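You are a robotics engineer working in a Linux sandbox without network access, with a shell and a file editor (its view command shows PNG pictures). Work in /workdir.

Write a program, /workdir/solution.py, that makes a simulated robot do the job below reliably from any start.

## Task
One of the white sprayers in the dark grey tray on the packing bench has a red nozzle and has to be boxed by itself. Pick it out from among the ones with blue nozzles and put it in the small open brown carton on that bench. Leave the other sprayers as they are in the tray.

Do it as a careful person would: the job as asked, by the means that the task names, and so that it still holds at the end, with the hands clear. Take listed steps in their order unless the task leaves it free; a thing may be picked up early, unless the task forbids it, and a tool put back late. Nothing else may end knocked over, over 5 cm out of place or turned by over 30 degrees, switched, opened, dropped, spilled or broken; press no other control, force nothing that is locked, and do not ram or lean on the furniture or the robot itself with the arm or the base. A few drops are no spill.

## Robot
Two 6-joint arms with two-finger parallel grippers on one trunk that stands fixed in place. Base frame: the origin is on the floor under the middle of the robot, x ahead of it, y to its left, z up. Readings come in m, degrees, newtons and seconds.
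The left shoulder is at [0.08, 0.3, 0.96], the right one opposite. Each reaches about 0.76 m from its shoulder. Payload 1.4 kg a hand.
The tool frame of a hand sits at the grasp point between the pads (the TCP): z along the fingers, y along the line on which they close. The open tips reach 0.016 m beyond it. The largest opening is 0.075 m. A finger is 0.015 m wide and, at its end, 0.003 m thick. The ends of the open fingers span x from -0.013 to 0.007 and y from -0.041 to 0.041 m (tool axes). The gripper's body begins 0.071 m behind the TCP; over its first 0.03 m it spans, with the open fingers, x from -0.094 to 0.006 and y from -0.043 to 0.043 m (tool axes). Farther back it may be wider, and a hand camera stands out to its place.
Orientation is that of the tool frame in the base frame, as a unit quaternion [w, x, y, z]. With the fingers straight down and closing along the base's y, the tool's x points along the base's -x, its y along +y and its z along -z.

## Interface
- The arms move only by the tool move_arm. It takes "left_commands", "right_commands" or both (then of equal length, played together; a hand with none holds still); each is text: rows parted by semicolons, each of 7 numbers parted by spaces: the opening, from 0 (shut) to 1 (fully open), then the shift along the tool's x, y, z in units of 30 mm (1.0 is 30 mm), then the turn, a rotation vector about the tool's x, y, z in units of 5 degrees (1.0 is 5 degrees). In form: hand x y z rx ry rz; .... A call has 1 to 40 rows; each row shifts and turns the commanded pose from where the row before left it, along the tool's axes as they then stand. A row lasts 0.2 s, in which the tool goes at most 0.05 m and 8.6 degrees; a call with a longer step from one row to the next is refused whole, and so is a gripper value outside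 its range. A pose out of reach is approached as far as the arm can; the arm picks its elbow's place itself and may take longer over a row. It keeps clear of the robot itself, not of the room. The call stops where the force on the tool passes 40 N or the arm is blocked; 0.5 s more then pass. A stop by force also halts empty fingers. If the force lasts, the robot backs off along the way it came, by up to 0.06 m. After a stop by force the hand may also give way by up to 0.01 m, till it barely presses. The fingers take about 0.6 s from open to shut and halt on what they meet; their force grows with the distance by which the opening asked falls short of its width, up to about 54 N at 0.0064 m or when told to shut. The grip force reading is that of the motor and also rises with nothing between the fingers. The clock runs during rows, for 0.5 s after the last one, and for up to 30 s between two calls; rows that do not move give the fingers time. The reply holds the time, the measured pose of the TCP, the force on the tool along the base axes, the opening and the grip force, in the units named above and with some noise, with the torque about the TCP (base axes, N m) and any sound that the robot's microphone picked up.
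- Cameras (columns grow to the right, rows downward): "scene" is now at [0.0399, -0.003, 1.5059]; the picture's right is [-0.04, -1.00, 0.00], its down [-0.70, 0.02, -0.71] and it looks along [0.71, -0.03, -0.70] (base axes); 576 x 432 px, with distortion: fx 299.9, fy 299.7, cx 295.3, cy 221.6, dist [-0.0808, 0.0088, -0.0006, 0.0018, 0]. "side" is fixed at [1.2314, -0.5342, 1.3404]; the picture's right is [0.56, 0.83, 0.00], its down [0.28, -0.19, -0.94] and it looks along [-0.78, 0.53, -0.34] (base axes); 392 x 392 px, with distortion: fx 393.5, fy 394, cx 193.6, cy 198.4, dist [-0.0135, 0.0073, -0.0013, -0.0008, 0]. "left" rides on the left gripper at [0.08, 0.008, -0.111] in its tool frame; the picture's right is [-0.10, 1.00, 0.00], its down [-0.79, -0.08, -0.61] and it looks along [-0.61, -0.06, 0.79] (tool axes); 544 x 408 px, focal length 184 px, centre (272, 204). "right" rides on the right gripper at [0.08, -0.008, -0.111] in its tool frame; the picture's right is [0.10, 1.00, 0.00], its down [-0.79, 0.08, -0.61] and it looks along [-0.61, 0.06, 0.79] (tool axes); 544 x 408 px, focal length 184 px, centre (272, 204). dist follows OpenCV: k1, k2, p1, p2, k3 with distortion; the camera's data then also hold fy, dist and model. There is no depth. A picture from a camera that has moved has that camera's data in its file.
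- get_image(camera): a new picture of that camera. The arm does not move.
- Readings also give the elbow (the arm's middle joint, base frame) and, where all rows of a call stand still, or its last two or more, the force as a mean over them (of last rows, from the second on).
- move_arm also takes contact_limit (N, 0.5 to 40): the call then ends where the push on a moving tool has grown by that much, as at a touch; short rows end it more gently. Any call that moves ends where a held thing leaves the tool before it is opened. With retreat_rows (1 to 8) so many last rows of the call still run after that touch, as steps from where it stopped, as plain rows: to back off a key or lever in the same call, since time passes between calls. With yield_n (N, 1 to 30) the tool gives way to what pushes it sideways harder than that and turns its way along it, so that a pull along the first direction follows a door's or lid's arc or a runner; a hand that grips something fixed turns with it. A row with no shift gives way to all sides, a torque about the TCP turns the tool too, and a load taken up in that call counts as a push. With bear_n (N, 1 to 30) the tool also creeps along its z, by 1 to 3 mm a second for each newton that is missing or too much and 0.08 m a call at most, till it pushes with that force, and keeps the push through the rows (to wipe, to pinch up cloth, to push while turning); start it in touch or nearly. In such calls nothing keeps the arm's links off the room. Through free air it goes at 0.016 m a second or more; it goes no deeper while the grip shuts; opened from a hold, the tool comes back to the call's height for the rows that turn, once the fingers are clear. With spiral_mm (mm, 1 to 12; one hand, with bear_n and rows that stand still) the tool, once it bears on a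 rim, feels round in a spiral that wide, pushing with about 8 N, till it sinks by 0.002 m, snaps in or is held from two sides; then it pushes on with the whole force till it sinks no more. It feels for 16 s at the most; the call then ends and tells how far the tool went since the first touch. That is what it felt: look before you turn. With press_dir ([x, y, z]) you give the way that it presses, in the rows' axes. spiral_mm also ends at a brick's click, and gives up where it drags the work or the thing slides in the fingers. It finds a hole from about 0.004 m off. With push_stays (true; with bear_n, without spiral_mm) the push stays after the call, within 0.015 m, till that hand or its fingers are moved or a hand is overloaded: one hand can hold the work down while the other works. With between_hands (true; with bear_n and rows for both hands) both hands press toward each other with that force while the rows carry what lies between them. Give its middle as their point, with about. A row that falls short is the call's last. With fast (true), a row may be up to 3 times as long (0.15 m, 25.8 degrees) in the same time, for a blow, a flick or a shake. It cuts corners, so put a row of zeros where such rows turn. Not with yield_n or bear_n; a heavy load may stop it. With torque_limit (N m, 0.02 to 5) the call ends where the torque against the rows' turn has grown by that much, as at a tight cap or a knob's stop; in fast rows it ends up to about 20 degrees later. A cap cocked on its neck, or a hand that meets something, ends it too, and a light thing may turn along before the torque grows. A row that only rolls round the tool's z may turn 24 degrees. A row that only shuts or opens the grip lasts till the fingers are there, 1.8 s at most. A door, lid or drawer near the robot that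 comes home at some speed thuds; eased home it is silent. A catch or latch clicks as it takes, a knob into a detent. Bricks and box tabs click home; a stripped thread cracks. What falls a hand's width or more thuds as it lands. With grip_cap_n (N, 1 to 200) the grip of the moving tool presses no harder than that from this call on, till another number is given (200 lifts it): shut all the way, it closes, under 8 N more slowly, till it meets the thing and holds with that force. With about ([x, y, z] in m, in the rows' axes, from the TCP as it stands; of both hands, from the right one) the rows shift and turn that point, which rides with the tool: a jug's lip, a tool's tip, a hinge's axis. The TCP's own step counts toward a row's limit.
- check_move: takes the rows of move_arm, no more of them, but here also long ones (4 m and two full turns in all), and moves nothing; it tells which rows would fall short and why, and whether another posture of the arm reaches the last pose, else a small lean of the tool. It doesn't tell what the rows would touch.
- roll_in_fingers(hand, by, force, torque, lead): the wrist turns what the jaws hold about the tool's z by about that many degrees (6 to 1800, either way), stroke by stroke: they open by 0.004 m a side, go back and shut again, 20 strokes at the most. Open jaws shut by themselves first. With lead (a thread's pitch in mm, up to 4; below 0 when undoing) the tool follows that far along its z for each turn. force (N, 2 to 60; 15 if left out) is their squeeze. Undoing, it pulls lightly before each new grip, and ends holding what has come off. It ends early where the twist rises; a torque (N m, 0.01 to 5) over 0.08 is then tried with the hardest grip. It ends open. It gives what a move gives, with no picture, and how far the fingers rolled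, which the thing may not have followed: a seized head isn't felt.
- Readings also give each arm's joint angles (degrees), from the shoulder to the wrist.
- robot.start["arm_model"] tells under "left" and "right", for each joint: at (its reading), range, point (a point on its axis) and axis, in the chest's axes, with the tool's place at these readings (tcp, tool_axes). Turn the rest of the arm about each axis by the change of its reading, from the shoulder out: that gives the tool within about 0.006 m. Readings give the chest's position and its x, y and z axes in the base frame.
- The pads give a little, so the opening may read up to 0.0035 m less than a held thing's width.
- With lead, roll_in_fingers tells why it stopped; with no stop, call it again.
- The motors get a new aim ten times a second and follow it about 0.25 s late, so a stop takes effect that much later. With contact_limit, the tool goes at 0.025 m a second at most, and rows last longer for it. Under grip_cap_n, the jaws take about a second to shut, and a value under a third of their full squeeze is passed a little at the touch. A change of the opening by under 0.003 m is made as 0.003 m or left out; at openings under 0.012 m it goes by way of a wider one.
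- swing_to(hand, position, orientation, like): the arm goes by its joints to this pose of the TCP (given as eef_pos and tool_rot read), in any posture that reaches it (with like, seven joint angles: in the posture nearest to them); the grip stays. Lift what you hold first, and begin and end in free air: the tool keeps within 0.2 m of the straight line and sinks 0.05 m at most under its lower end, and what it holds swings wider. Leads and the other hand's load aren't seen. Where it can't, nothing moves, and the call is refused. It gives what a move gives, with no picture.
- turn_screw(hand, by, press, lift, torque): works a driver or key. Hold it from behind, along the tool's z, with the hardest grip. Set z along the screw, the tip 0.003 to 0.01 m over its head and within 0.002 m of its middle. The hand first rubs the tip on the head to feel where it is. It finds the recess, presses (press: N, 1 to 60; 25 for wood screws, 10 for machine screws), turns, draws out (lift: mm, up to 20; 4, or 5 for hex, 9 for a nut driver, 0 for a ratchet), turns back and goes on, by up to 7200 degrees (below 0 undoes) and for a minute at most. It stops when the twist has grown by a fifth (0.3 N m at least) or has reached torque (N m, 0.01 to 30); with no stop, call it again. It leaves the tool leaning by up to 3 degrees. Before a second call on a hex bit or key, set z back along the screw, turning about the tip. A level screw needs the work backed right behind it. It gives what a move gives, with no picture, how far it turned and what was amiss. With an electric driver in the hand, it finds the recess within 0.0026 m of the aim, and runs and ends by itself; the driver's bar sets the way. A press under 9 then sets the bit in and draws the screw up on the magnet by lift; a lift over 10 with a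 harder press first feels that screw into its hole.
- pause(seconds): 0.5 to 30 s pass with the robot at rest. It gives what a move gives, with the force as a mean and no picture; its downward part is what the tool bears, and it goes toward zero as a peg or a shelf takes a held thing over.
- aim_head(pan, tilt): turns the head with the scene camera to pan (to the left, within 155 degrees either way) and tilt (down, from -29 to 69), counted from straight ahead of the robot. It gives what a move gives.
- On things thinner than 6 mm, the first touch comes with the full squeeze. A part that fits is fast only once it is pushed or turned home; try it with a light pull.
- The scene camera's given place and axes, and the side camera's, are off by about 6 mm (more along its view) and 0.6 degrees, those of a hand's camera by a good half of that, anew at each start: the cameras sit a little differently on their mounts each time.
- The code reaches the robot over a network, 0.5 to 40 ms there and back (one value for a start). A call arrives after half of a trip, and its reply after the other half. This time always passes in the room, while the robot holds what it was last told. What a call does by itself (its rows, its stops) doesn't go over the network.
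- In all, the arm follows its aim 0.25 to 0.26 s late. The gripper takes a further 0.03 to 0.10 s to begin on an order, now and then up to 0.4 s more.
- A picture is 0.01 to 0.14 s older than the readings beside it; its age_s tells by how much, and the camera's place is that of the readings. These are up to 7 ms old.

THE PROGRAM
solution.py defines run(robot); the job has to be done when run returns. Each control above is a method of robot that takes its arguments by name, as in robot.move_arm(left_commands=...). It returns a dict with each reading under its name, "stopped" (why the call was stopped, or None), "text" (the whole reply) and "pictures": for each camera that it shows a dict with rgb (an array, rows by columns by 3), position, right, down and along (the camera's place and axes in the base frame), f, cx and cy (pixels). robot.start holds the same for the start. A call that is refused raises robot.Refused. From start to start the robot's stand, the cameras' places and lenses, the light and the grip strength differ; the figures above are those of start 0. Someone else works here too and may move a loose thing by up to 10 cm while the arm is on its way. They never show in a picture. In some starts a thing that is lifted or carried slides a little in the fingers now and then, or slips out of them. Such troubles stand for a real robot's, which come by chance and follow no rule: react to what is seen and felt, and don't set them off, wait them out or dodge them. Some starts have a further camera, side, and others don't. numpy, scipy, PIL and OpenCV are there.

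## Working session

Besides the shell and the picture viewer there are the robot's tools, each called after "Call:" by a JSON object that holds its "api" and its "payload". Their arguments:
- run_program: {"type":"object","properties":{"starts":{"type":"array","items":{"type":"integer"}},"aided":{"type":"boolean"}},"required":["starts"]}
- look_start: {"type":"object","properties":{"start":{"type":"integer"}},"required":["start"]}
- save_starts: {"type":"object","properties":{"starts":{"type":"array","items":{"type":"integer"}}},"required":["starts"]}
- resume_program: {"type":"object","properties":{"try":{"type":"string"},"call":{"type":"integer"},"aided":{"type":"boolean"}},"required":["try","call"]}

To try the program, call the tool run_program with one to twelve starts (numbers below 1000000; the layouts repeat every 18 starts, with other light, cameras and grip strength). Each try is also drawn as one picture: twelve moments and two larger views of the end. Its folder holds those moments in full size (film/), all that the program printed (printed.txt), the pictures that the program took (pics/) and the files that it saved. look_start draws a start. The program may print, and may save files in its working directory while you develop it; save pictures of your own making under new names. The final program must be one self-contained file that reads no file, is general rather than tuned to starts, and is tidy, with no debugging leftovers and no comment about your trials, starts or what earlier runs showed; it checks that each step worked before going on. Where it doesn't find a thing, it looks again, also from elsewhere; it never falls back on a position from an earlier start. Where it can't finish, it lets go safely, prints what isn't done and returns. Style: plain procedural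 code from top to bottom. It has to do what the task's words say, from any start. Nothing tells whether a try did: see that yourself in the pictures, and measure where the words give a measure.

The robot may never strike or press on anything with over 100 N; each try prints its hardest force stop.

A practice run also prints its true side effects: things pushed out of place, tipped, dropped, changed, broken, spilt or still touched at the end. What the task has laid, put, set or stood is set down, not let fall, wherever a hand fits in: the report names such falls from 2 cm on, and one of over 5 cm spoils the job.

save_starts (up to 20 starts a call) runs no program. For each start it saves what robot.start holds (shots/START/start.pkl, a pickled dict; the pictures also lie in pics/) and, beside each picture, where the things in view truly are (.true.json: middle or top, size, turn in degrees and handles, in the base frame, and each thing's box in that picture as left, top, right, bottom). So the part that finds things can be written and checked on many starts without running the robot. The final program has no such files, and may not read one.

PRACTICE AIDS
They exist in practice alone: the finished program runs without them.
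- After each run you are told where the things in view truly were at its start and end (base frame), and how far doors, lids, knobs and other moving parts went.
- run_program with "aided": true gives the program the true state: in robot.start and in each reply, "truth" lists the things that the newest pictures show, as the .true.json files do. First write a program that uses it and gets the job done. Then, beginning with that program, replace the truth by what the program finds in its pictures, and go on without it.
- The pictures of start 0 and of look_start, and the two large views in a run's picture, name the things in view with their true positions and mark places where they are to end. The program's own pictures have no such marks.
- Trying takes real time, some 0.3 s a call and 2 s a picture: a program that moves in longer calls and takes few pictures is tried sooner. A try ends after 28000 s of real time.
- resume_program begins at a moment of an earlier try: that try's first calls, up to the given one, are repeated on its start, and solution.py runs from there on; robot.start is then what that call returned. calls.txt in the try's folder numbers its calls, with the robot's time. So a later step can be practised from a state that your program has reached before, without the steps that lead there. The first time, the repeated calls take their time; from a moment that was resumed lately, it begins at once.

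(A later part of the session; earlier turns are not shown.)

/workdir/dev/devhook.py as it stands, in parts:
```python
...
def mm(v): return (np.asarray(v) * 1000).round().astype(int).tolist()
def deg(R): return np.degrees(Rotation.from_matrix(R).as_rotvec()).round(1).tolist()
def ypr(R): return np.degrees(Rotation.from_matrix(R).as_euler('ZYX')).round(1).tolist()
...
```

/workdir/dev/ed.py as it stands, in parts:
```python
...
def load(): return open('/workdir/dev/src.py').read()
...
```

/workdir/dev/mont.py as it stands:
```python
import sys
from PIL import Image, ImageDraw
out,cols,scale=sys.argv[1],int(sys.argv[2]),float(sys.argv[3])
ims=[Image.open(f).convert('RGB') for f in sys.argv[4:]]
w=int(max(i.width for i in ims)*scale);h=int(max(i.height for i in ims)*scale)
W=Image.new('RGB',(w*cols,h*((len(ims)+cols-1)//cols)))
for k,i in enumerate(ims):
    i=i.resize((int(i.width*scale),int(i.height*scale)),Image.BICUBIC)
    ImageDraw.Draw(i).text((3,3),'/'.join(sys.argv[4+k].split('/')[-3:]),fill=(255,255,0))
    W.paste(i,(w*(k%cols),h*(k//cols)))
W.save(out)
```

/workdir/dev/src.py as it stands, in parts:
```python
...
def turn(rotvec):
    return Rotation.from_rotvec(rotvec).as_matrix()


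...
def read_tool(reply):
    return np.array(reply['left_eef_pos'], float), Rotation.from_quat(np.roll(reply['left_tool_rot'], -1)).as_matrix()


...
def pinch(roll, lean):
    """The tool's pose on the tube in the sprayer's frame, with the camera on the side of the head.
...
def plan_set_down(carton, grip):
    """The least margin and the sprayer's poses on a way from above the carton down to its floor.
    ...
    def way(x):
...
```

```bash
cd /workdir; ls runs | tail -30; ls runs/008_start20; cat runs/008_start20/log.txt | cut -c1-330; cat dev/devhook.py; cat dev/build.py; cat dev/ed.py
```

```text
002_start0
003_start0
004_start1
004_start10
004_start11
004_start12
004_start2
004_start3
004_start4
004_start5
004_start6
004_start7
004_start8
004_start9
005_start10
006_start5
006_start7
006_start9
007_start5
007_start7
008_start18
008_start19
008_start20
008_start21
008_start22
008_start23
008_start24
008_start25
calls.txt
film
film.png
log.pkl
log.txt
pics
printed.txt
solution.py
move t 3.0 [300, 400, 1140] off [-1, -2, -6] [-0.3, 1.0, 0.1] F [-0.6, -3.5, -4.8] w 0.075 0.1  reach 61
  #3 scene
  square [-0.4  0.  -0.1] 0.57 590
  carton 0.60 [652, -163, 893] -1.1
  search [('1.86', [558, 179, 925], [89.5, -0.3, -0.2]), ('1.63', [579, 187, 908], [112.3, -0.3, 89.5]), ('1.63', [577, 187, 905], [102.3, -0.3, 90.2])]
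move t 7.9 [461, 195, 1139] off [1, 3, 2] [-0.2, -0.8, 0.8] F [-6.2, 2.1, -7.9] w 0.075 0.1  reach 39
  #5 left
  square [0.8 2.6 0.5] 0.58 424
  search [('1.94', [564, 180, 920], [89.4, 1.3, -1.4]), ('1.68', [578, 175, 907], [68.7, 2.0, 88.8]), ('1.66', [586, 174, 908], [73.5, 1.9, 89.7])]
  plan [-80, 5] [88. 17.] [5, 25] [  4. -12. -13.] 23 [27, 17, 21]
  grip 70 30
fingers t 12.3 w 0.0441 0.1 None
move t 15.6 [491, 230, 1170] off [1, -2, -3] [0.2, 0.3, -0.1] F [5.1, 0.0, 2.6] w 0.0441 0.0  reach 41
  #8 left
  square [-0.8  2.8  0.4] 0.51 170
  gaps [4, 444]
  station 0 2.22 [570, 179, 918] [90.2, 0.6, -1.3] miss [-68, 116, 101]
move t 17.4 [521, 265, 1087] off [-1, -1, 6] [-0.0, -0.5, 0.2] F [1.8, 0.9, 3.8] w 0.0441 0.0  reach 149
  #10 left
  square [-1.2  2.8  0.3] 0.48 169
  gaps [4]
  station 1 2.08 [574, 179, 913] [91.2, -0.5, -1.1] miss [-25, 50, 71]
move t 18.9 [540, 285, 1037] off [0, -1, 6] [0.0, -0.4, -0.1] F [-0.8, -2.1, 2.9] w 0.0441 0.0  reach 178
  #12 left
  square [-1.3  3.   0.5] 0.44 184
  gaps [5]
  station 2 2.07 [574, 179, 912] [92.0, -1.3, -0.4] miss [1, 5, 43]
move t 21.1 [574, 267, 1020] off [-4, 2, 0] [-0.2, 0.1, -0.1] F [-5.1, 0.0, -1.3] w 0.0441 0.1  reach 165
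move t 21.8 [577, 265, 1021] off [-4, 1, 0] [-0.2, 0.0, -0.1] F [-5.3, -1.1, -1.4] w 0.0441 0.0  reach 162
  #15 left
  square [-0.9  3.1  0.7] 0.44 184
  gaps [3]
  station 3 1.99 [574, 179, 912] [93.1, -1.7, -0.1] miss [1, -1, -1]
fingers t 26.4 w 0.0018 28.8 None
  gaps [7, 527]
  offset [15, -2, -17]
move t 28.0 [576, 267, 1083] off [0, 1, -11] [-0.2, 1.3, 0.1] F [-0.7, -0.3, -3.7] w 0.0018 28.5  reach 131
  #18 left
  square [-0.9  3.   0.5] 0.41 198
  gaps [5]
  in hand 1.81 [569, 176, 970] [95.5, 0.9, 5.2] pinch [1, -1, -5] turned [4.1, 2.6, 2.5]
  plan [-74, 7] [84. 16.] [-4, 22] [  5. -11. -13.] 22 [30, 17, 20]
move t 32.7 [572, -53, 1214] off [-2, 4, -1] [0.3, 0.8, -0.2] F [-7.0, 5.8, -5.0] w 0.0018 28.0  reach 38
  #20 left
  square [2.  2.4 0.4] 0.66 379
  gaps [4, 179]
  in hand 1.88 [587, -125, 1099] [89.9, -7.6, -13.1] pinch [2, 0, -5] turned [-0.0, 0.2, 1.2]
  plan [-74, 7] [86. 15.] [-6, 23] [  5. -11. -12.] 22 [30, 17, 20]
move t 35.9 [598, -87, 1085] off [1, 6, 2] [0.0, -0.4, 0.6] F [-11.6, 8.5, -5.5] w 0.0018 28.6  reach 34
move t 37.3 [605, -97, 1053] off [0, 4, 9] [-0.8, -0.9, 0.5] F [-12.6, 8.5, -4.9] w 0.0018 28.0  reach 27
move t 38.1 [606, -100, 1045] off [0, 4, 17] [-1.0, -1.3, 0.5] F [-0.1, 1.7, 1.4] w 0.0018 28.4  reach 29
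move t 38.8 [605, -100, 1038] off [3, 2, 23] [-1.6, -2.2, 0.3] F [3.5, -1.1, 5.1] w 0.0018 28.7  reach 32
move t 39.5 [603, -99, 1032] off [6, -1, 26] [-2.9, -3.1, 0.6] F [7.2, -4.3, 4.4] w 0.0018 28.8  reach 37
fingers t 40.9 w 0.0075 0.0 None
  let down 25 [-1. -1. -1.] [12, 50]
move t 43.6 [611, -20, 1064] off [-1, -4, -6] [-3.2, -3.0, 0.6] F [9.7, -5.4, 0.5] w 0.0297 0.1  reach 39
move t 48.4 [301, 399, 1145] off [-9, 4, -40] [-2.4, -3.5, 0.6] F [3.2, -0.2, 4.5] w 0.0297 0.1  reach 82
move t 49.7 [301, 399, 1145] off [-10, 3, -44] [-3.2, -3.4, 0.8] F [-1.5, -0.6, -5.6] w 0.0297 0.2  reach 112
  #31 scene
  square [-0.5  0.  -0.1] 0.55 592
  carton 0.59 [652, -157, 892] -2.1
move t 56.8 [494, -171, 1127] off [-5, 9, 4] [-3.3, -3.4, 1.1] F [3.3, -2.0, 2.0] w 0.0297 0.1  reach 29
  #33 left
  square [2.9 1.4 1.7] 0.68 351
  search [('1.78', [604, -145, 925], [77.5, 0.3, -1.5]), ('1.63', [604, -140, 925], [101.2, -0.4, -1.4]), ('1.53', [606, -144, 923], [-175.4, 0.7, 1.1])]
move t 63.6 [301, 396, 1142] off [-9, 1, -42] [-2.8, -3.1, 0.6] F [-0.4, -2.2, -3.6] w 0.0297 0.1  reach 52
move t 64.9 [301, 396, 1142] off [-9, 2, -44] [-2.9, -3.4, 0.5] F [-2.2, -1.8, -4.9] w 0.0297 0.0  reach 108
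cpu 9.455593269000001
import pickle, time
np.set_printoptions(precision=4, suppress=True, linewidth=200)
def LOG(*a): print(*a, file=open('log.txt', 'a'))
def mm(v): return (np.asarray(v) * 1000).round().astype(int).tolist()
def deg(R): return np.degrees(Rotation.from_matrix(R).as_rotvec()).round(1).tolist()
def ypr(R): return np.degrees(Rotation.from_matrix(R).as_euler('ZYX')).round(1).tolist()
class Tap:
    def __init__(s, r): s.r = r; s.log = [('start', {}, r.start)]; s.start = r.start; s.Refused = r.Refused
    def __getattr__(s, k):
        def call(**kw):
            rep = getattr(s.r, k)(**kw); s.log.append((k, kw, rep))
            for t in rep.get('truth', []):
                if t['name'].startswith('red tip'): LOG('   TRUE', t['centre'], t['yaw'] + 180, t['tilt'])
            if k == 'get_image': LOG('  #%d' % (len(s.log) - 1), kw['camera'])
            return rep
        return call
_run = run
def run(robot):
    tap = Tap(robot); t = time.process_time()
    try: _run(tap)
    finally:
        pickle.dump(tap.log, open('log.pkl', 'wb')); LOG('cpu', time.process_time() - t)
import sys,re,os
here=os.path.dirname(os.path.abspath(__file__))
s=open(here+'/src.py').read()
if sys.argv[1]=='final':
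    s=''.join(l for l in s.splitlines(True) if not l.rstrip().endswith('#D'))
else:
    s+='\n'+open(here+'/devhook.py').read()
    for f in sys.argv[2:]: s+='\n'+open(here+'/'+f).read()
open(here+'/../solution.py','w').write(s)
compile(s,'solution.py','exec'); print(len(s.splitlines()),'lines')
import re
def load(): return open('/workdir/dev/src.py').read()
def save(s): open('/workdir/dev/src.py','w').write(s)
def swap(name,new):
    s=load(); m=re.search(r'^def '+name+r'\(.*?(?=^\S)',s+'\n#END',re.S|re.M); assert m,name
    save((s[:m.start()]+(new.strip('\n')+'\n\n\n' if new else '')+s[m.end():]).rstrip('\n')+'\n')
def rep(a,b):
    s=load(); assert s.count(a)==1,(s.count(a),a); save(s.replace(a,b))
```

```bash
cd /workdir; cat runs/008_start20/calls.txt | cut -c1-160; cat runs/008_start20/printed.txt; cat runs/008_start19/log.txt | cut -c1-260 | sed -n 28,60p; cp solution.py dev/last_dev.py
```

```text
1 3.0 s move_arm
2 4.1 s aim_head
3 4.1 s get_image
4 7.9 s move_arm
5 8.0 s get_image
6 12.3 s move_arm
7 15.6 s move_arm
8 15.6 s get_image
9 17.4 s move_arm
10 17.4 s get_image
11 18.9 s move_arm
12 18.9 s get_image
13 21.1 s move_arm
14 21.8 s move_arm
15 21.8 s get_image
16 26.4 s move_arm
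17 28.0 s move_arm
18 28.1 s get_image
19 32.7 s move_arm
20 32.7 s get_image
21 35.9 s move_arm
22 37.3 s move_arm
23 38.1 s move_arm
24 38.8 s move_arm
25 39.5 s move_arm
26 40.9 s move_arm
27 43.6 s move_arm
28 48.4 s move_arm
29 49.7 s move_arm
30 50.7 s aim_head
31 50.7 s get_image
32 56.8 s move_arm
33 56.8 s get_image
34 63.6 s move_arm
35 64.9 s move_arm
The red sprayer is in the carton.
move t 20.5 [523, 326, 1014] off [-3, 0, 0] [-0.1, 0.2, -0.0] F [-4.4, -0.6, -1.3] w 0.044 0.2  reach 173
  #14 left
  square [-0.1  0.4 -0.8] 0.45 181
  gaps [3]
  station 3 2.04 [522, 233, 914] [91.0, 0.1, 0.3] miss [-1, -1, 2]
fingers t 24.6 w 0.0031 24.6 None
  gaps [9, 547]
  offset [6, -7, -6]
move t 26.3 [521, 326, 1076] off [1, 0, -9] [-0.3, 1.1, -0.0] F [-0.1, -0.7, -2.7] w 0.0031 24.9  reach 152
  #17 left
  square [-0.2  0.4 -0.8] 0.40 194
  gaps [3]
  in hand 1.89 [520, 230, 969] [92.2, 2.3, 2.8] pinch [-1, 1, -1] turned [1.3, 1.9, 1.1]
  plan [-54, -62] [68.  6.] [-10, 18] [  6.  -6. -10.] 31 [29, 25, 30]
move t 31.4 [559, -61, 1199] off [-2, 0, 1] [0.3, -0.3, 0.2] F [-9.1, 6.2, -5.9] w 0.0031 25.1  reach 31
  #19 left
  square [ 2.1  0.6 -1.1] 0.77 397
  gaps [4, 56]
  in hand 1.86 [545, -150, 1095] [69.3, -3.2, -12.0] pinch [-1, 1, -1] turned [-2.7, -0.3, -4.3]
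  plan [-49, -63] [69.  6.] [-18, 21] [  5.  -6. -10.] 30 [28, 25, 27]
move t 34.7 [588, -90, 1067] off [-2, 5, -4] [0.6, 0.7, 0.6] F [-5.8, 4.5, -2.3] w 0.0031 25.0  reach 35
move t 36.0 [596, -99, 1033] off [1, 3, 8] [-0.2, -0.8, 0.5] F [-11.0, 7.5, -3.1] w 0.0031 25.3  reach 34
move t 36.8 [595, -101, 1027] off [2, 3, 14] [-0.7, -1.2, 0.3] F [-5.9, 3.7, 0.4] w 0.0031 25.4  reach 36
move t 37.5 [594, -102, 1021] off [5, 1, 16] [-1.7, -1.7, 0.4] F [5.6, -2.8, 2.6] w 0.0031 25.2  reach 39
move t 38.2 [592, -100, 1018] off [7, -1, 17] [-2.3, -2.1, 0.4] F [5.8, -2.6, 3.7] w 0.0031 24.9  reach 42
fingers t 39.5 w 0.0082 0.1 None
  let down 2 [ 3. -1.  1.] [18, 22]
move t 41.7 [620, -51, 1040] off [-2, -2, -10] [-2.2, -1.1, -0.2] F [3.8, -2.2, -2.0] w 0.0301 0.0  reach 29
move t 46.6 [300, 402, 1140] off [-5, 3, -29] [-2.0, -2.3, 0.7] F [1.7, -1.4, 0.7] w 0.0301 0.0  reach 44
  #29 scene
  square [ 0.2 -0.5 -0.2] 0.54 561
  carton 0.58 [610, -97, 886] -1.1
move t 53.3 [487, -107, 1107] off [-3, 5, -1] [-2.8, -2.4, 0.9] F [-6.0, 8.9, -5.6] w 0.0301 0.0  reach 22
```

```bash
cd /workdir; cat > solution.py <<'E'
def run(robot):
    for c in ('scene', 'side', 'left'):
        try:
            r = robot.get_image(camera=c)
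            for t in r.get('truth', []):
                if 'red' in t['name'] or 'carton' in t['name'] or 'box' in t['name']: print(c, {k: t[k] for k in t if k in ('name','centre','yaw','tilt','size')})
        except robot.Refused as e:
            print(c, e)
E
```

```text
(no output)
```

Call:
{"api": "resume_program", "payload": {"try": "008_start20", "call": 25, "aided": true}}

```text
start 20: the program ran to its end; ended at 40 s after 3 calls; force stops 0; side effects: stray red is still touched; picture: runs/009_start20/film.png
truly, at the start (base frame, m): red tipped sprayer middle [0.571, 0.208, 0.954], turned -88.0 degrees; small carton near flap middle [0.504, -0.16, 0.974], turned to 158.0 degrees (shut -90.0, open 158.0); sprayer trigger middle [0.574, 0.292, 0.921], turned to -0.0 degrees (shut 0.0, open 20.0); trigger sprayer middle [0.575, 0.321, 0.954], turned -92.0 degrees; trigger sprayer middle [0.575, 0.434, 0.954], turned -92.0 degrees; sprayer trigger middle [0.574, 0.405, 0.921], turned to -0.0 degrees (shut 0.0, open 20.0); sprayer trigger middle [0.572, 0.179, 0.921], turned to -0.0 degrees (shut 0.0, open 20.0); grey lane tray middle [0.64, 0.28, 0.894], turned -90.0 degrees; sprayer trigger middle [0.64, 0.292, 0.921], turned to -0.0 degrees (shut 0.0, open 20.0); trigger sprayer middle [0.639, 0.321, 0.954], turned -89.0 degrees; trigger sprayer middle [0.639, 0.434, 0.954], turned -89.0 degrees; sprayer trigger middle [0.64, 0.405, 0.921], turned to -0.0 degrees (shut 0.0, open 20.0); sprayer trigger middle [0.64, 0.179, 0.921], turned to -0.0 degrees (shut 0.0, open 20.0); small carton right flap middle [0.66, -0.351, 0.969], turned to 158.0 degrees (shut -90.0, open 158.0); trigger sprayer middle [0.639, 0.208, 0.954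], turned -89.0 degrees; small open carton middle [0.66, -0.16, 0.955], turned -90.0 degrees
truly, at the end (base frame, m): red tipped sprayer middle [0.603, -0.144, 0.973], turned -98.0 degrees; small open carton middle [0.66, -0.16, 0.955], turned -90.0 degrees; small carton near flap middle [0.504, -0.16, 0.974], turned to 158.0 degrees (shut -90.0, open 158.0); small carton left flap middle [0.66, 0.031, 0.969], turned to 158.0 degrees (shut -90.0, open 158.0); small carton far flap middle [0.816, -0.16, 0.974], turned to 158.0 degrees (shut -90.0, open 158.0); small carton right flap middle [0.66, -0.351, 0.969], turned to 158.0 degrees (shut -90.0, open 158.0); trigger sprayer middle [0.639, 0.208, 0.954], turned -89.0 degrees; trigger sprayer middle [0.708, 0.208, 0.954], turned -91.0 degrees; sprayer trigger middle [0.64, 0.179, 0.921], turned to -0.0 degrees (shut 0.0, open 20.0); sprayer trigger middle [0.707, 0.179, 0.921], turned to -0.0 degrees (shut 0.0, open 20.0); trigger sprayer middle [0.639, 0.321, 0.954], turned -89.0 degrees; trigger sprayer middle [0.575, 0.321, 0.954], turned -92.0 degrees; trigger sprayer middle [0.708, 0.321, 0.954], turned -91.0 degrees; sprayer trigger middle [0.64, 0.292, 0.921], turned to -0.0 degrees (shut 0.0, open 20.0); grey lane tray middle [0.64, 0.28, 0.894], turned -90.0 degrees; sprayer trigger middle [0.574, 0.292, 0.921], turned to -0.0 degrees (shut 0.0, open 20.0)
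truly, parts that move: small carton near flap turns from -90 (shut) to 158 (open) degrees: 158 at the start, 158 to 158 on the way, 158 at the end; sprayer trigger turns from 0 (shut) to 20 (open) degrees: -0 at the start, -0 to -0 on the way, -0 at the end; sprayer trigger turns from 0 (shut) to 20 (open) degrees: -0 at the start, -0 to -0 on the way, -0 at the end; sprayer trigger turns from 0 (shut) to 20 (open) degrees: -0 at the start, -0 to -0 on the way, -0 at the end; sprayer trigger turns from 0 (shut) to 20 (open) degrees: -0 at the start, -0 to -0 on the way, -0 at the end; sprayer trigger turns from 0 (shut) to 20 (open) degrees: -0 at the start, -0 to -0 on the way, -0 at the end; sprayer trigger turns from 0 (shut) to 20 (open) degrees: -0 at the start, -0 to -0 on the way, -0 at the end; small carton right flap turns from -90 (shut) to 158 (open) degrees: 158 at the start, 158 to 158 on the way, 158 at the end
scene {'name': 'red tipped sprayer', 'centre': [0.603, -0.144, 0.973], 'size': [0.188, 0.029, 0.14], 'yaw': -98.0, 'tilt': 13}
scene {'name': 'small open carton', 'centre': [0.66, -0.16, 0.955], 'size': [0.33, 0.26, 0.15], 'yaw': -90.0, 'tilt': 0}
scene {'name': 'small carton near flap', 'centre': [0.504, -0.16, 0.974]}
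scene {'name': 'small carton left flap', 'centre': [0.66, 0.031, 0.969]}
scene {'name': 'small carton far flap', 'centre': [0.816, -0.16, 0.974]}
scene {'name': 'small carton right flap', 'centre': [0.66, -0.351, 0.969]}
side {'name': 'red tipped sprayer', 'centre': [0.603, -0.144, 0.973], 'size': [0.188, 0.029, 0.14], 'yaw': -98.0, 'tilt': 13}
side {'name': 'small open carton', 'centre': [0.66, -0.16, 0.955], 'size': [0.33, 0.26, 0.15], 'yaw': -90.0, 'tilt': 0}
side {'name': 'small carton near flap', 'centre': [0.504, -0.16, 0.974]}
side {'name': 'small carton left flap', 'centre': [0.66, 0.031, 0.969]}
side {'name': 'small carton far flap', 'centre': [0.816, -0.16, 0.974]}
side {'name': 'small carton right flap', 'centre': [0.66, -0.351, 0.969]}
left {'name': 'red tipped sprayer', 'centre': [0.603, -0.144, 0.973], 'size': [0.188, 0.029, 0.14], 'yaw': -98.0, 'tilt': 13}
left {'name': 'small open carton', 'centre': [0.66, -0.16, 0.955], 'size': [0.33, 0.26, 0.15], 'yaw': -90.0, 'tilt': 0}
left {'name': 'small carton near flap', 'centre': [0.504, -0.16, 0.974]}
left {'name': 'small carton left flap', 'centre': [0.66, 0.031, 0.969]}
left {'name': 'small carton far flap', 'centre': [0.816, -0.16, 0.974]}
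left {'name': 'small carton right flap', 'centre': [0.66, -0.351, 0.969]}
```

Call:
{"api": "resume_program", "payload": {"try": "008_start20", "call": 27, "aided": true}}

```text
start 20: the program ran to its end; ended at 44 s after 3 calls; force stops 0; side effects: small carton left is still touched; picture: runs/010_start20/film.png
truly, at the start (base frame, m): red tipped sprayer middle [0.571, 0.208, 0.954], turned -88.0 degrees; small carton near flap middle [0.504, -0.16, 0.974], turned to 158.0 degrees (shut -90.0, open 158.0); sprayer trigger middle [0.574, 0.292, 0.921], turned to -0.0 degrees (shut 0.0, open 20.0); trigger sprayer middle [0.575, 0.321, 0.954], turned -92.0 degrees; trigger sprayer middle [0.575, 0.434, 0.954], turned -92.0 degrees; sprayer trigger middle [0.574, 0.405, 0.921], turned to -0.0 degrees (shut 0.0, open 20.0); sprayer trigger middle [0.572, 0.179, 0.921], turned to -0.0 degrees (shut 0.0, open 20.0); grey lane tray middle [0.64, 0.28, 0.894], turned -90.0 degrees; sprayer trigger middle [0.64, 0.292, 0.921], turned to -0.0 degrees (shut 0.0, open 20.0); trigger sprayer middle [0.639, 0.321, 0.954], turned -89.0 degrees; trigger sprayer middle [0.639, 0.434, 0.954], turned -89.0 degrees; sprayer trigger middle [0.64, 0.405, 0.921], turned to -0.0 degrees (shut 0.0, open 20.0); sprayer trigger middle [0.64, 0.179, 0.921], turned to -0.0 degrees (shut 0.0, open 20.0); small carton right flap middle [0.66, -0.351, 0.969], turned to 158.0 degrees (shut -90.0, open 158.0); trigger sprayer middle [0.639, 0.208, 0.954], turned -89.0 degrees; small open carton middle [0.66, -0.16, 0.955], turned -90.0 degrees
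truly, at the end (base frame, m): red tipped sprayer middle [0.611, -0.115, 0.956], turned -102.0 degrees; small carton left flap middle [0.662, 0.038, 0.969], turned to 158.0 degrees (shut -90.0, open 158.0); small open carton middle [0.658, -0.153, 0.955], turned -91.0 degrees; small carton near flap middle [0.502, -0.15, 0.974], turned to 158.0 degrees (shut -90.0, open 158.0); trigger sprayer middle [0.639, 0.208, 0.954], turned -89.0 degrees; trigger sprayer middle [0.708, 0.208, 0.954], turned -91.0 degrees; sprayer trigger middle [0.64, 0.179, 0.921], turned to -0.0 degrees (shut 0.0, open 20.0); small carton far flap middle [0.813, -0.156, 0.974], turned to 158.0 degrees (shut -90.0, open 158.0); sprayer trigger middle [0.707, 0.179, 0.921], turned to -0.0 degrees (shut 0.0, open 20.0); trigger sprayer middle [0.639, 0.321, 0.954], turned -89.0 degrees; trigger sprayer middle [0.575, 0.321, 0.954], turned -92.0 degrees; trigger sprayer middle [0.708, 0.321, 0.954], turned -91.0 degrees; small carton right flap middle [0.654, -0.343, 0.969], turned to 158.0 degrees (shut -90.0, open 158.0); sprayer trigger middle [0.64, 0.292, 0.921], turned to -0.0 degrees (shut 0.0, open 20.0); sprayer trigger middle [0.574, 0.292, 0.921], turned to -0.0 degrees (shut 0.0, open 20.0); grey lane tray middle [0.64, 0.28, 0.894], turned -90.0 degrees
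truly, parts that move: small carton near flap turns from -90 (shut) to 158 (open) degrees: 158 at the start, 158 to 158 on the way, 158 at the end; sprayer trigger turns from 0 (shut) to 20 (open) degrees: -0 at the start, -0 to -0 on the way, -0 at the end; sprayer trigger turns from 0 (shut) to 20 (open) degrees: -0 at the start, -0 to -0 on the way, -0 at the end; sprayer trigger turns from 0 (shut) to 20 (open) degrees: -0 at the start, -0 to -0 on the way, -0 at the end; sprayer trigger turns from 0 (shut) to 20 (open) degrees: -0 at the start, -0 to -0 on the way, -0 at the end; sprayer trigger turns from 0 (shut) to 20 (open) degrees: -0 at the start, -0 to -0 on the way, -0 at the end; sprayer trigger turns from 0 (shut) to 20 (open) degrees: -0 at the start, -0 to -0 on the way, -0 at the end; small carton right flap turns from -90 (shut) to 158 (open) degrees: 158 at the start, 158 to 158 on the way, 158 at the end
scene {'name': 'red tipped sprayer', 'centre': [0.611, -0.115, 0.956], 'size': [0.188, 0.029, 0.14], 'yaw': -102.0, 'tilt': 0}
scene {'name': 'small carton left flap', 'centre': [0.662, 0.038, 0.969]}
scene {'name': 'small open carton', 'centre': [0.658, -0.153, 0.955], 'size': [0.33, 0.26, 0.15], 'yaw': -91.0, 'tilt': 0}
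scene {'name': 'small carton near flap', 'centre': [0.502, -0.15, 0.974]}
scene {'name': 'small carton far flap', 'centre': [0.813, -0.156, 0.974]}
scene {'name': 'small carton right flap', 'centre': [0.654, -0.343, 0.969]}
side {'name': 'red tipped sprayer', 'centre': [0.611, -0.115, 0.956], 'size': [0.188, 0.029, 0.14], 'yaw': -102.0, 'tilt': 0}
side {'name': 'small carton left flap', 'centre': [0.662, 0.038, 0.969]}
side {'name': 'small open carton', 'centre': [0.658, -0.153, 0.955], 'size': [0.33, 0.26, 0.15], 'yaw': -91.0, 'tilt': 0}
side {'name': 'small carton near flap', 'centre': [0.502, -0.15, 0.974]}
side {'name': 'small carton far flap', 'centre': [0.813, -0.156, 0.974]}
side {'name': 'small carton right flap', 'centre': [0.654, -0.343, 0.969]}
left {'name': 'red tipped sprayer', 'centre': [0.611, -0.115, 0.956], 'size': [0.188, 0.029, 0.14], 'yaw': -102.0, 'tilt': 0}
left {'name': 'small carton left flap', 'centre': [0.662, 0.038, 0.969]}
left {'name': 'small open carton', 'centre': [0.658, -0.153, 0.955], 'size': [0.33, 0.26, 0.15], 'yaw': -91.0, 'tilt': 0}
left {'name': 'small carton near flap', 'centre': [0.502, -0.15, 0.974]}
left {'name': 'small carton far flap', 'centre': [0.813, -0.156, 0.974]}
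left {'name': 'small carton right flap', 'centre': [0.654, -0.343, 0.969]}
```

```bash
cd /workdir; cp dev/last_dev.py solution.py; ls runs/010_start20/pics; python3 dev/mont.py /tmp/m.png 3 1.5 runs/010_start20/pics/*.png; python3 - <<'E'
import pickle
L=pickle.load(open('/workdir/runs/008_start20/log.pkl','rb'))
for i in (25,26,27): print(i, L[i][1], L[i][2]['text'][:1200], '\n')
E
```

```text
036_scene.json
036_scene.png
037_side.json
037_side.png
038_left.json
038_left.png
25 {'left_commands': '0.0000 0.0778 0.2098 0.0038 0.0000 0.0000 0.0000'} time_s: 39.5
left_eef_pos: [0.6095, -0.0994, 1.0577]
left_tool_rot: [0.377, -0.279, 0.777, -0.421]
left_wrist_force: [7.2, -4.3, 4.4]
left_moment: [-0.01, 0.1, -0.07]
left_gripper_width: 0.0018
left_finger_force: 28.8
left_joint angles: [33.8, 44.7, 0.0, 56.2, 10.3, 95.0, 69.9]
left_elbow: [0.2311, 0.1861, 1.1479]
right_eef_pos: [0.3073, -0.2998, 0.8846]
right_tool_rot: [0.004, -0.001, 1.0, 0.004]
right_wrist_force: [0.4, -0.4, 0.3]
right_moment: [-0.01, -0.01, 0.0]
right_gripper_width: 0.075
right_finger_force: 0.1
right_joint angles: [-0.3, 7.9, 0.0, 118.3, 53.3, 89.5, -0.3]
right_elbow: [0.1159, -0.3001, 1.2222]
left joints allow a turn about the tool's z of: [190.0, -40.0]
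chest position: [0.0002, 0.0001, 0.9601]
chest axes: [[1.0, 0.0, 0.0], [0.0, 1.0, 0.0], [0.0, 0.0, 1.0]]
head pan, tilt: [0.1, 45.1] 

26 {'left_commands': '0.100 0 0 0 0 0 0; 0.200 0 0 0 0 0 0; 0.300 0 0 0 0 0 0; 0.400 0 0 0 0 0 0; 0.400 0 0 0 0 0 0; 0.400 0 0 0 0 0 0', 'grip_cap_n': 25} time_s: 40.9
left_eef_pos: [0.6103, -0.0992, 1.0593]
left_tool_rot: [0.379, -0.279, 0.774, -0.423]
left_wrist_force: [-1.0, 0.1, -0.7]
left_mean force: [-2.95, 2.1, -1.1]
left_moment: [-0.05, 0.0, 0.0]
left_gripper_width: 0.0075
left_finger_force: 0.0
left_joint angles: [33.7, 44.7, 0.0, 56.3, 9.9, 95.0, 69.9]
left_elbow: [0.2311, 0.1861, 1.1479]
left hand out of reach, approached as far as the arm can: row 1 (row 1: the arm can't take that pose from this posture; short by 0.0 m and 4.0 degrees)
right_eef_pos: [0.3073, -0.2998, 0.8846]
right_tool_rot: [0.004, -0.001, 1.0, 0.004]
right_wrist_force: [-0.8, -0.8, 1.0]
right_mean force: [0.27, -0.18, 0.24]
right_moment: [0.0, -0.02, -0.01]
right_gripper_width: 0.075
right_finger_force: 0.0
right_joint angles: [-0.3, 7.9, 0.0, 118.3, 53.3, 89.5, -0.3]
right_elbow: [0.1159, -0.3001, 1.2222]
left joints allow a turn about the tool's z of: [190.0, -40.0]
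chest position: [0.0002, 0.0001, 0.9601]
chest axes: [[1.0, 0.0, 0.0], [0.0, 1.0, 0.0], [0.0, 0.0, 1.0]]
head pan, tilt: [0.1, 45.1] 

27 {'left_commands': '0.4000 -0.2218 0.0420 -0.1271 0.0359 0.0039 0.0083; 0.4000 -0.2217 0.0417 -0.1273 0.0359 0.0039 0.0083; 0.4000 -0.2216 0.0415 -0.1275 0.0359 0.0039 0.0083; 0.4000 -0.2216 0.0412 -0.1277 0.0359 0.0039 0.0083; 0.4000 -0.2215 0.0410 -0.1279 0.0359 0.0039 0.0083; 0.4000 -0.2214 0.0408 -0.1281 0.0359 0.0039 0.0083; 0.4000 -0.2214 0.0405 -0.1283 0.0359 0.0039 0.0083; 0.4000 -0.2213 0.0403 -0.1285 0.0359 0.0039 0.0083; 0.4000 -0.2212 0.0400 -0.1287 0.0359 0.0039 0.0083; 0.4000 -0.2211 0.0398 -0.1289 0.0359 0.0039 0.0083; 0.4000 -0.2211 0.0395 -0.1291 0.0359 0.0039 0.0083'} time_s: 43.6
left_eef_pos: [0.6098, -0.0237, 1.058]
left_tool_rot: [0.38, -0.27, 0.77, -0.435]
left_wrist_force: [9.7, -5.4, 0.5]
left_moment: [-0.04, 0.01, 0.12]
left_gripper_width: 0.0297
left_finger_force: 0.1
left_joint angles: [25.9, 33.8, 0.0, 76.0, -0.3, 86.5, 67.0]
left_elbow: [0.2097, 0.2269, 1.179]
right_eef_pos: [0.3073, -0.2998, 0.8846]
right_tool_rot: [0.004, -0.001, 1.0, 0.004]
right_wrist_force: [-0.6, 0.4, 0.1]
right_moment: [-0.03, -0.01, -0.03]
right_gripper_width: 0.075
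right_finger_force: 0.2
right_joint angles: [-0.2, 7.9, 0.0, 118.3, 53.3, 89.5, -0.3]
right_elbow: [0.1159, -0.3001, 1.2222]
left joints allow a turn about the tool's z of: [180.0, -50.0]
chest position: [0.0002, 0.0001, 0.9601]
chest axes: [[1.0, 0.0, 0.0], [0.0, 1.0, 0.0], [0.0, 0.0, 1.0]]
head pan, tilt: [0.1, 45.1] 
```

View /tmp/m.png

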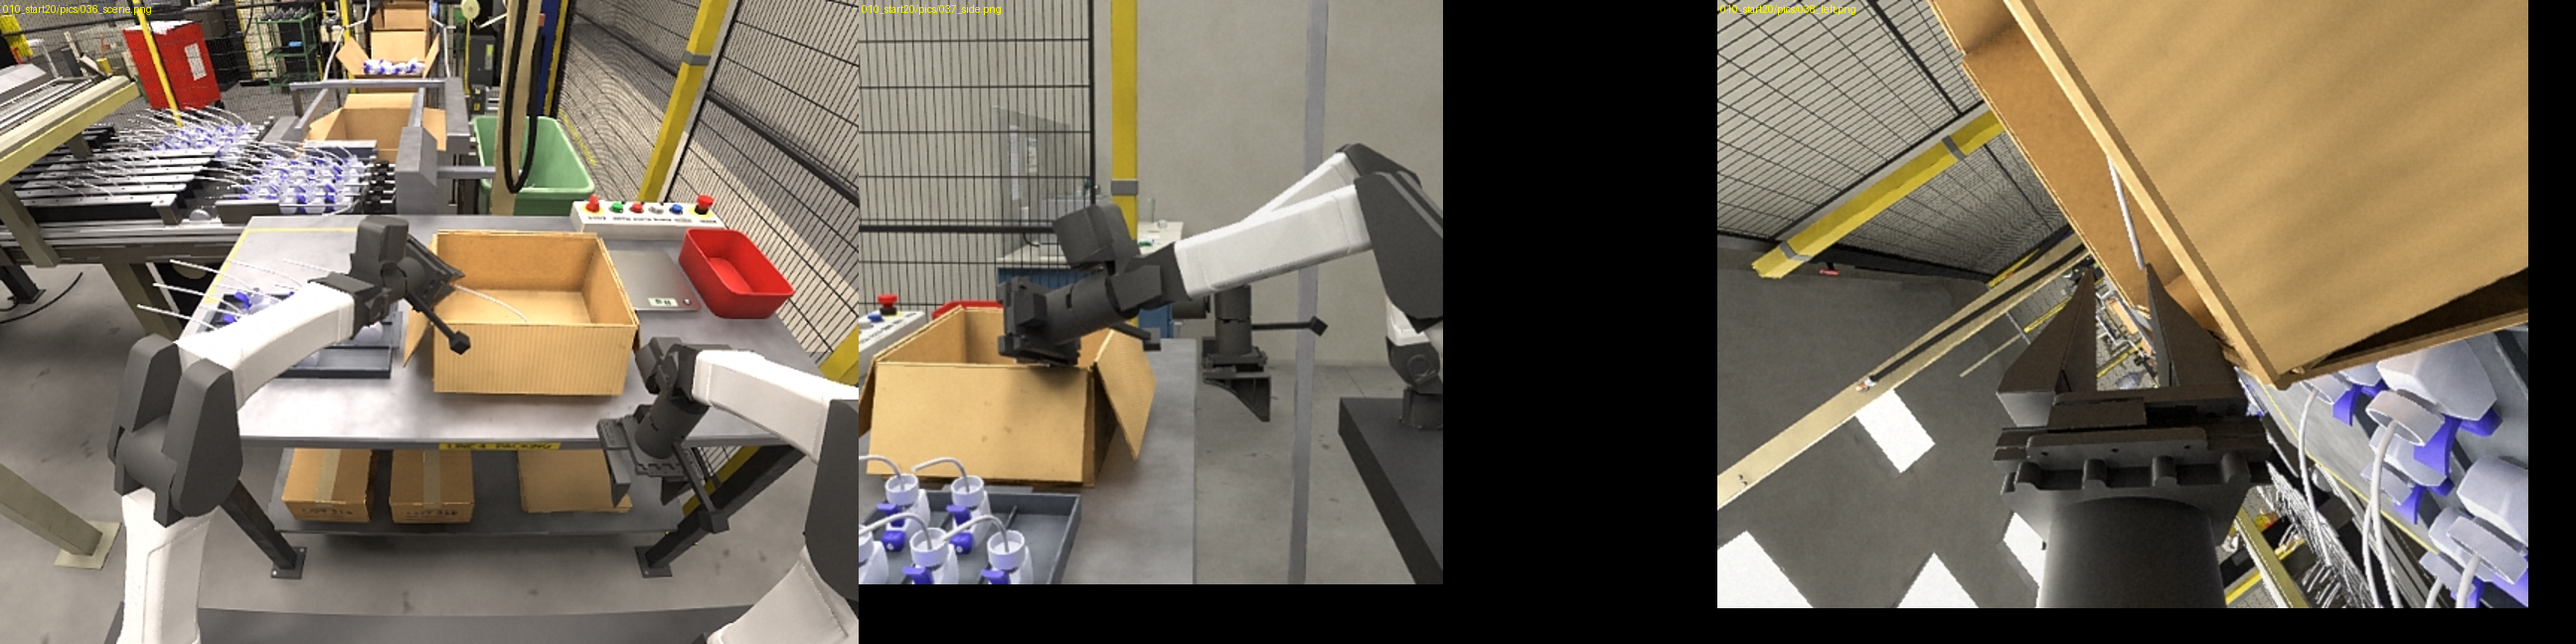

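```bash
cd /workdir
cat dev/tp.py | head -40; python3 dev/build.py dev; cat > /tmp/a.py <<'E'
import sys,pickle,glob,re
sys.path.insert(0,'/workdir')
import solution as S, numpy as np
L=pickle.load(open('/workdir/runs/008_start20/log.pkl','rb'))
p,R=S.read_tool(L[26][2])
for i in range(27,len(L)):
    k,kw,rep=L[i]
    if k!='move_arm': continue
    for row in kw['left_commands'].split(';'):
        v=np.array(row.split(),float); p=p+R@v[1:4]*.03; R=R@S.turn(np.radians(v[4:]*5))
    q,Q=S.read_tool(rep); print(i,S.mm(q-p),S.deg(Q@R.T))
for f in sorted(glob.glob('/workdir/runs/008*/log.txt')):
    t=open(f).read().splitlines()
    print(f[14:25],[l for l in t if 'offset' in l])
    n=[i for i,l in enumerate(t) if 'let down' in l][0]
    m=max(i for i,l in enumerate(t[:n]) if 'plan' in l)
    for l in t[m:n+2]: print('    ',l[:130])
E
python3 /tmp/a.py
```

```text
exec(open('../solution.py').read())
LOG=print
exec(open('geo0.py').read().split('def seat')[0].replace('TUBE=','TUBE0=').replace('HEAD=','HEAD0=').replace('SP=','#').replace('def handpts','def hp0').replace('HP=','#'))
print(grasp(-1,np.radians(70),np.radians(30))); print(pinch(70,30)); print(pointing(45,0,0),pointing(45,0,60), reach_margin(REST))
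for c in [(.61,-.11),(.66,-.11),(.66,-.16)]:
    carton=(np.r_[c,.88],np.eye(3))
    for gr in [(70,30),(60,30),(50,30),(70,15),(60,45),(50,45),(90,30),(-70,30),(-70,45)]:
        t=time.time(); print(c,gr,end=''); g=pinch(*gr); m,way=plan_set_down(carton,g); print('      %.1fs'%(time.time()-t),end=''); plan_let_down(carton,way[-1],chain(way[-1],g))
779 lines
27 [-5, -5, -30] [-0.1, 0.5, -0.1]
28 [-5, 3, -22] [0.7, -0.0, 0.0]
29 [-6, 2, -26] [-0.1, 0.1, 0.2]
32 [-7, 6, -21] [-0.2, 0.1, 0.4]
34 [-5, 0, -24] [0.3, 0.4, -0.1]
35 [-6, 2, -26] [0.2, 0.1, -0.2]
008_start18 ['  offset [0, -8, -7]']
       plan [-28, 1] [94. 12.] [-26, 12] [ 3. -9. -8.] 31 [64, 23, 30]
     move t 35.1 [629, -41, 1074] off [-4, 3, 6] [-0.2, -0.1, -0.0] F [2.0, 0.4, 1.7] w 0.0025 28.5  reach 31
     move t 36.5 [639, -47, 1041] off [-2, 2, 2] [0.2, 0.3, 0.2] F [-12.3, 6.9, -3.6] w 0.0025 27.9  reach 33
     move t 37.3 [641, -49, 1039] off [-3, 3, 4] [0.0, 0.1, 0.1] F [-5.6, 3.9, -1.1] w 0.0025 28.3  reach 31
     fingers t 40.6 w 0.03 0.0 None
       let down 22 [ 2. -3. -2.] [12, 60]
     move t 43.0 [633, 18, 1053] off [1, -1, -8] [0.2, 0.7, 0.3] F [8.2, -3.7, 0.7] w 0.03 0.1  reach 35
008_start19 ['  offset [6, -7, -6]']
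       plan [-49, -63] [69.  6.] [-18, 21] [  5.  -6. -10.] 30 [28, 25, 27]
     move t 34.7 [588, -90, 1067] off [-2, 5, -4] [0.6, 0.7, 0.6] F [-5.8, 4.5, -2.3] w 0.0031 25.0  reach 35
     move t 36.0 [596, -99, 1033] off [1, 3, 8] [-0.2, -0.8, 0.5] F [-11.0, 7.5, -3.1] w 0.0031 25.3  reach 34
     move t 36.8 [595, -101, 1027] off [2, 3, 14] [-0.7, -1.2, 0.3] F [-5.9, 3.7, 0.4] w 0.0031 25.4  reach 36
     move t 37.5 [594, -102, 1021] off [5, 1, 16] [-1.7, -1.7, 0.4] F [5.6, -2.8, 2.6] w 0.0031 25.2  reach 39
     move t 38.2 [592, -100, 1018] off [7, -1, 17] [-2.3, -2.1, 0.4] F [5.8, -2.6, 3.7] w 0.0031 24.9  reach 42
     fingers t 39.5 w 0.0082 0.1 None
       let down 2 [ 3. -1.  1.] [18, 22]
     move t 41.7 [620, -51, 1040] off [-2, -2, -10] [-2.2, -1.1, -0.2] F [3.8, -2.2, -2.0] w 0.0301 0.0  reach 29
008_start20 ['  offset [15, -2, -17]']
       plan [-74, 7] [86. 15.] [-6, 23] [  5. -11. -12.] 22 [30, 17, 20]
     move t 35.9 [598, -87, 1085] off [1, 6, 2] [0.0, -0.4, 0.6] F [-11.6, 8.5, -5.5] w 0.0018 28.6  reach 34
     move t 37.3 [605, -97, 1053] off [0, 4, 9] [-0.8, -0.9, 0.5] F [-12.6, 8.5, -4.9] w 0.0018 28.0  reach 27
     move t 38.1 [606, -100, 1045] off [0, 4, 17] [-1.0, -1.3, 0.5] F [-0.1, 1.7, 1.4] w 0.0018 28.4  reach 29
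     move t 38.8 [605, -100, 1038] off [3, 2, 23] [-1.6, -2.2, 0.3] F [3.5, -1.1, 5.1] w 0.0018 28.7  reach 32
     move t 39.5 [603, -99, 1032] off [6, -1, 26] [-2.9, -3.1, 0.6] F [7.2, -4.3, 4.4] w 0.0018 28.8  reach 37
     fingers t 40.9 w 0.0075 0.0 None
       let down 25 [-1. -1. -1.] [12, 50]
     move t 43.6 [611, -20, 1064] off [-1, -4, -6] [-3.2, -3.0, 0.6] F [9.7, -5.4, 0.5] w 0.0297 0.1  reach 39
008_start21 ['  offset [4, -4, -15]']
       plan [-54, -2] [93. 15.] [-25, 15] [ 2. -9. -9.] 31 [40, 22, 30]
     move t 35.2 [603, -42, 1075] off [-2, 2, 1] [-0.1, 0.4, -0.1] F [-9.5, 7.4, -3.9] w 0.0026 26.0  reach 28
     move t 36.5 [613, -49, 1042] off [-2, 3, 1] [0.2, 0.5, -0.0] F [-7.8, 4.6, -2.0] w 0.0026 26.0  reach 32
     move t 37.4 [614, -51, 1042] off [-1, 2, 1] [0.1, 0.3, -0.0] F [-11.1, 6.7, -4.2] w 0.0026 26.2  reach 30
     fingers t 40.1 w 0.0294 0.1 None
       let down 21 [ 2. -8. -5.] [12, 84]
     move t 42.7 [609, 22, 1048] off [1, -2, -9] [0.4, 1.2, 0.1] F [5.3, -2.3, 1.1] w 0.0294 0.1  reach 36
008_start22 ['  offset [-1, -4, -1]']
       plan [-51, -62] [74.  8.] [-22, 21] [  5.  -5. -10.] 31 [28, 24, 27]
     move t 35.8 [591, -88, 1061] off [-1, 4, -1] [0.6, 0.5, 0.7] F [-11.9, 6.8, -3.5] w 0.0022 25.3  reach 27
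     move t 37.1 [599, -95, 1027] off [0, 4, 2] [0.2, -0.1, 0.4] F [-12.5, 6.3, -2.6] w 0.0022 24.6  reach 24
     move t 37.9 [599, -98, 1025] off [0, 4, 3] [0.2, -0.0, 0.3] F [1.8, -0.6, 0.7] w 0.0022 25.3  reach 24
     fingers t 40.0 w 0.0302 0.0 None
       let down 2 [4. 1. 1.] [18, 24]
     move t 42.0 [615, -47, 1030] off [0, -2, -12] [0.6, 0.7, 0.3] F [2.0, -1.3, -1.3] w 0.0302 0.1  reach 20
008_start23 ['  offset [2, -1, -7]']
       plan [-72, 7] [85. 15.] [-8, 23] [  5. -10. -12.] 22 [30, 18, 21]
     move t 36.0 [601, -85, 1073] off [1, 4, -1] [0.0, 0.1, 0.3] F [-13.4, 8.5, -5.6] w 0.0032 24.3  reach 20
     move t 37.3 [608, -94, 1040] off [0, 4, 3] [-0.2, -0.1, 0.4] F [-12.0, 8.3, -4.0] w 0.0032 24.8  reach 14
     move t 38.0 [608, -97, 1037] off [0, 4, 4] [-0.2, -0.2, 0.4] F [-6.5, 5.1, -1.0] w 0.0032 24.9  reach 14
     fingers t 40.5 w 0.0302 0.0 None
       let down 25 [-1. -2. -1.] [12, 52]
     move t 43.0 [617, -19, 1050] off [1, -2, -9] [0.4, 1.2, 0.3] F [10.1, -5.8, 1.7] w 0.0302 0.1  reach 18
008_start24 ['  offset [-18, -7, 14]']
       plan [-38, 2] [88. 13.] [-28, 14] [ 3. -9. -9.] 29 [54, 22, 27]
     move t 35.4 [623, -42, 1076] off [-3, 3, -1] [0.5, 0.8, 0.4] F [-7.0, 2.9, -1.8] w 0.0032 25.8  reach 28
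     move t 36.7 [633, -48, 1042] off [-2, 2, 3] [0.0, 0.1, 0.3] F [-13.2, 7.7, -4.5] w 0.0032 26.1  reach 25
     move t 37.4 [634, -50, 1040] off [-2, 2, 4] [-0.1, 0.1, 0.3] F [-8.3, 4.6, -2.4] w 0.0032 25.7  reach 24
     fingers t 40.4 w 0.0305 0.0 None
       let down 22 [ 3. -1. -1.] [12, 43]
     move t 43.0 [636, 23, 1055] off [1, -4, -5] [-0.1, 0.7, 0.0] F [5.8, -3.1, 1.5] w 0.0305 0.1  reach 26
008_start25 ['  offset [-6, 2, -4]']
       plan [2, -63] [94.  8.] [-23, 20] [ 2. -8. -7.] 30 [28, 25, 30]
     move t 36.4 [597, -88, 1070] off [-4, 3, 3] [0.2, 0.2, 0.2] F [-2.8, 2.9, -0.2] w 0.0023 28.6  reach 36
     move t 37.8 [605, -95, 1037] off [-2, 2, 5] [0.1, -0.2, 0.1] F [-5.1, 3.6, -0.8] w 0.0023 28.4  reach 46
     move t 38.5 [607, -97, 1033] off [-3, 2, 8] [-0.1, -0.4, 0.2] F [-0.5, 1.3, 0.1] w 0.0023 27.8  reach 45
     move t 39.2 [608, -98, 1029] off [-3, 2, 11] [-0.3, -0.7, 0.2] F [2.4, -0.9, 1.2] w 0.0023 28.6  reach 45
     move t 40.0 [608, -98, 1027] off [-2, 2, 12] [-0.5, -0.8, 0.1] F [-0.5, 1.4, 1.7] w 0.0023 28.2  reach 46
     fingers t 42.1 w 0.0299 0.1 None
       let down 2 [5. 1. 1.] [18, 54]
     move t 44.3 [604, -42, 1038] off [-1, -3, -7] [0.1, 0.4, -0.1] F [6.8, -3.0, 0.2] w 0.0299 0.0  reach 49
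```

```bash
cd /workdir; nproc; cat > /tmp/b.py <<'E'
import sys
sys.path.insert(0,'/workdir')
import solution as S, numpy as np
S.LOG=lambda *a:None
from multiprocessing import Pool
def f(a):
    x,y,gr=a
    carton=(np.r_[x,y,.88],np.eye(3)); m,way=S.plan_set_down(carton,S.pinch(*gr))
    return '%4d/%2d'%(m*1000,-S.ypr(way[-1][1])[1])
xs=[.51,.56,.61,.66,.71,.76]; ys=[-.01,-.06,-.11,-.16,-.21,-.26]
with Pool() as P:
  for gr in [(70,30),(70,45),(90,45),(70,60)]:
    print(gr,'y:',ys)
    for x in xs: print(x,'  '.join(P.map(f,[(x,y,gr) for y in ys])))
E
OMP_NUM_THREADS=1 python3 /tmp/b.py
```

```text
2
(70, 30) y: [-0.01, -0.06, -0.11, -0.16, -0.21, -0.26]
0.51   25/ 6    25/ 6    25/ 6    25/ 6    25/ 6    23/ 9
0.56   26/ 4    25/ 6    25/ 6    25/ 6    23/ 9    21/12
0.61   25/ 6    25/ 6    25/ 6    23/10    20/12    12/12
0.66   25/ 4    23/ 9    22/10    18/14    10/13     2/ 8
0.71   21/15    19/15    14/15     7/11     0/ 7    -7/ 4
0.76   14/15     8/12     2/ 9    -3/ 5    -9/ 2   -17/ 0
(70, 45) y: [-0.01, -0.06, -0.11, -0.16, -0.21, -0.26]
0.51   28/ 3    26/ 4    26/ 4    26/ 4    24/ 8    23/11
0.56   26/ 4    26/ 4    28/ 8    26/ 4    23/12    20/13
0.61   26/ 4    26/ 4    26/ 4    23/12    19/13    11/10
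0.66   26/ 4    23/ 9    21/14    17/12     9/12     2/ 8
0.71   21/14    19/13    14/13     7/10     0/ 8    -7/ 4
0.76   13/13     8/11     3/ 9    -2/ 6    -9/ 3   -17/ 0
(90, 45) y: [-0.01, -0.06, -0.11, -0.16, -0.21, -0.26]
0.51   21/12    21/12    21/12    21/12    21/12    21/12
0.56   21/12    21/12    21/12    21/12    21/12    21/12
0.61   21/12    21/12    21/12    21/12    20/12    16/15
0.66   21/12    21/12    21/12    20/16    15/19     7/15
0.71   21/16    20/16    18/19    13/18     5/14    -1/10
0.76   18/18    14/18     9/16     3/13    -3/ 9    -9/ 6
(70, 60) y: [-0.01, -0.06, -0.11, -0.16, -0.21, -0.26]
0.51   27/ 4    27/ 4    25/ 4    25/ 8    24/10    22/14
0.56   25/ 4    25/ 4    25/ 4    26/ 5    22/14    19/13
0.61   25/ 4    25/ 4    22/14    22/14    19/13    13/13
0.66   25/ 4    23/ 9    22/14    19/15    13/13     3/10
0.71   22/14    20/13    15/14     9/12     0/ 9    -6/ 6
0.76   13/13     9/11     3/ 9    -4/ 7    -8/ 5   -15/ 2
```

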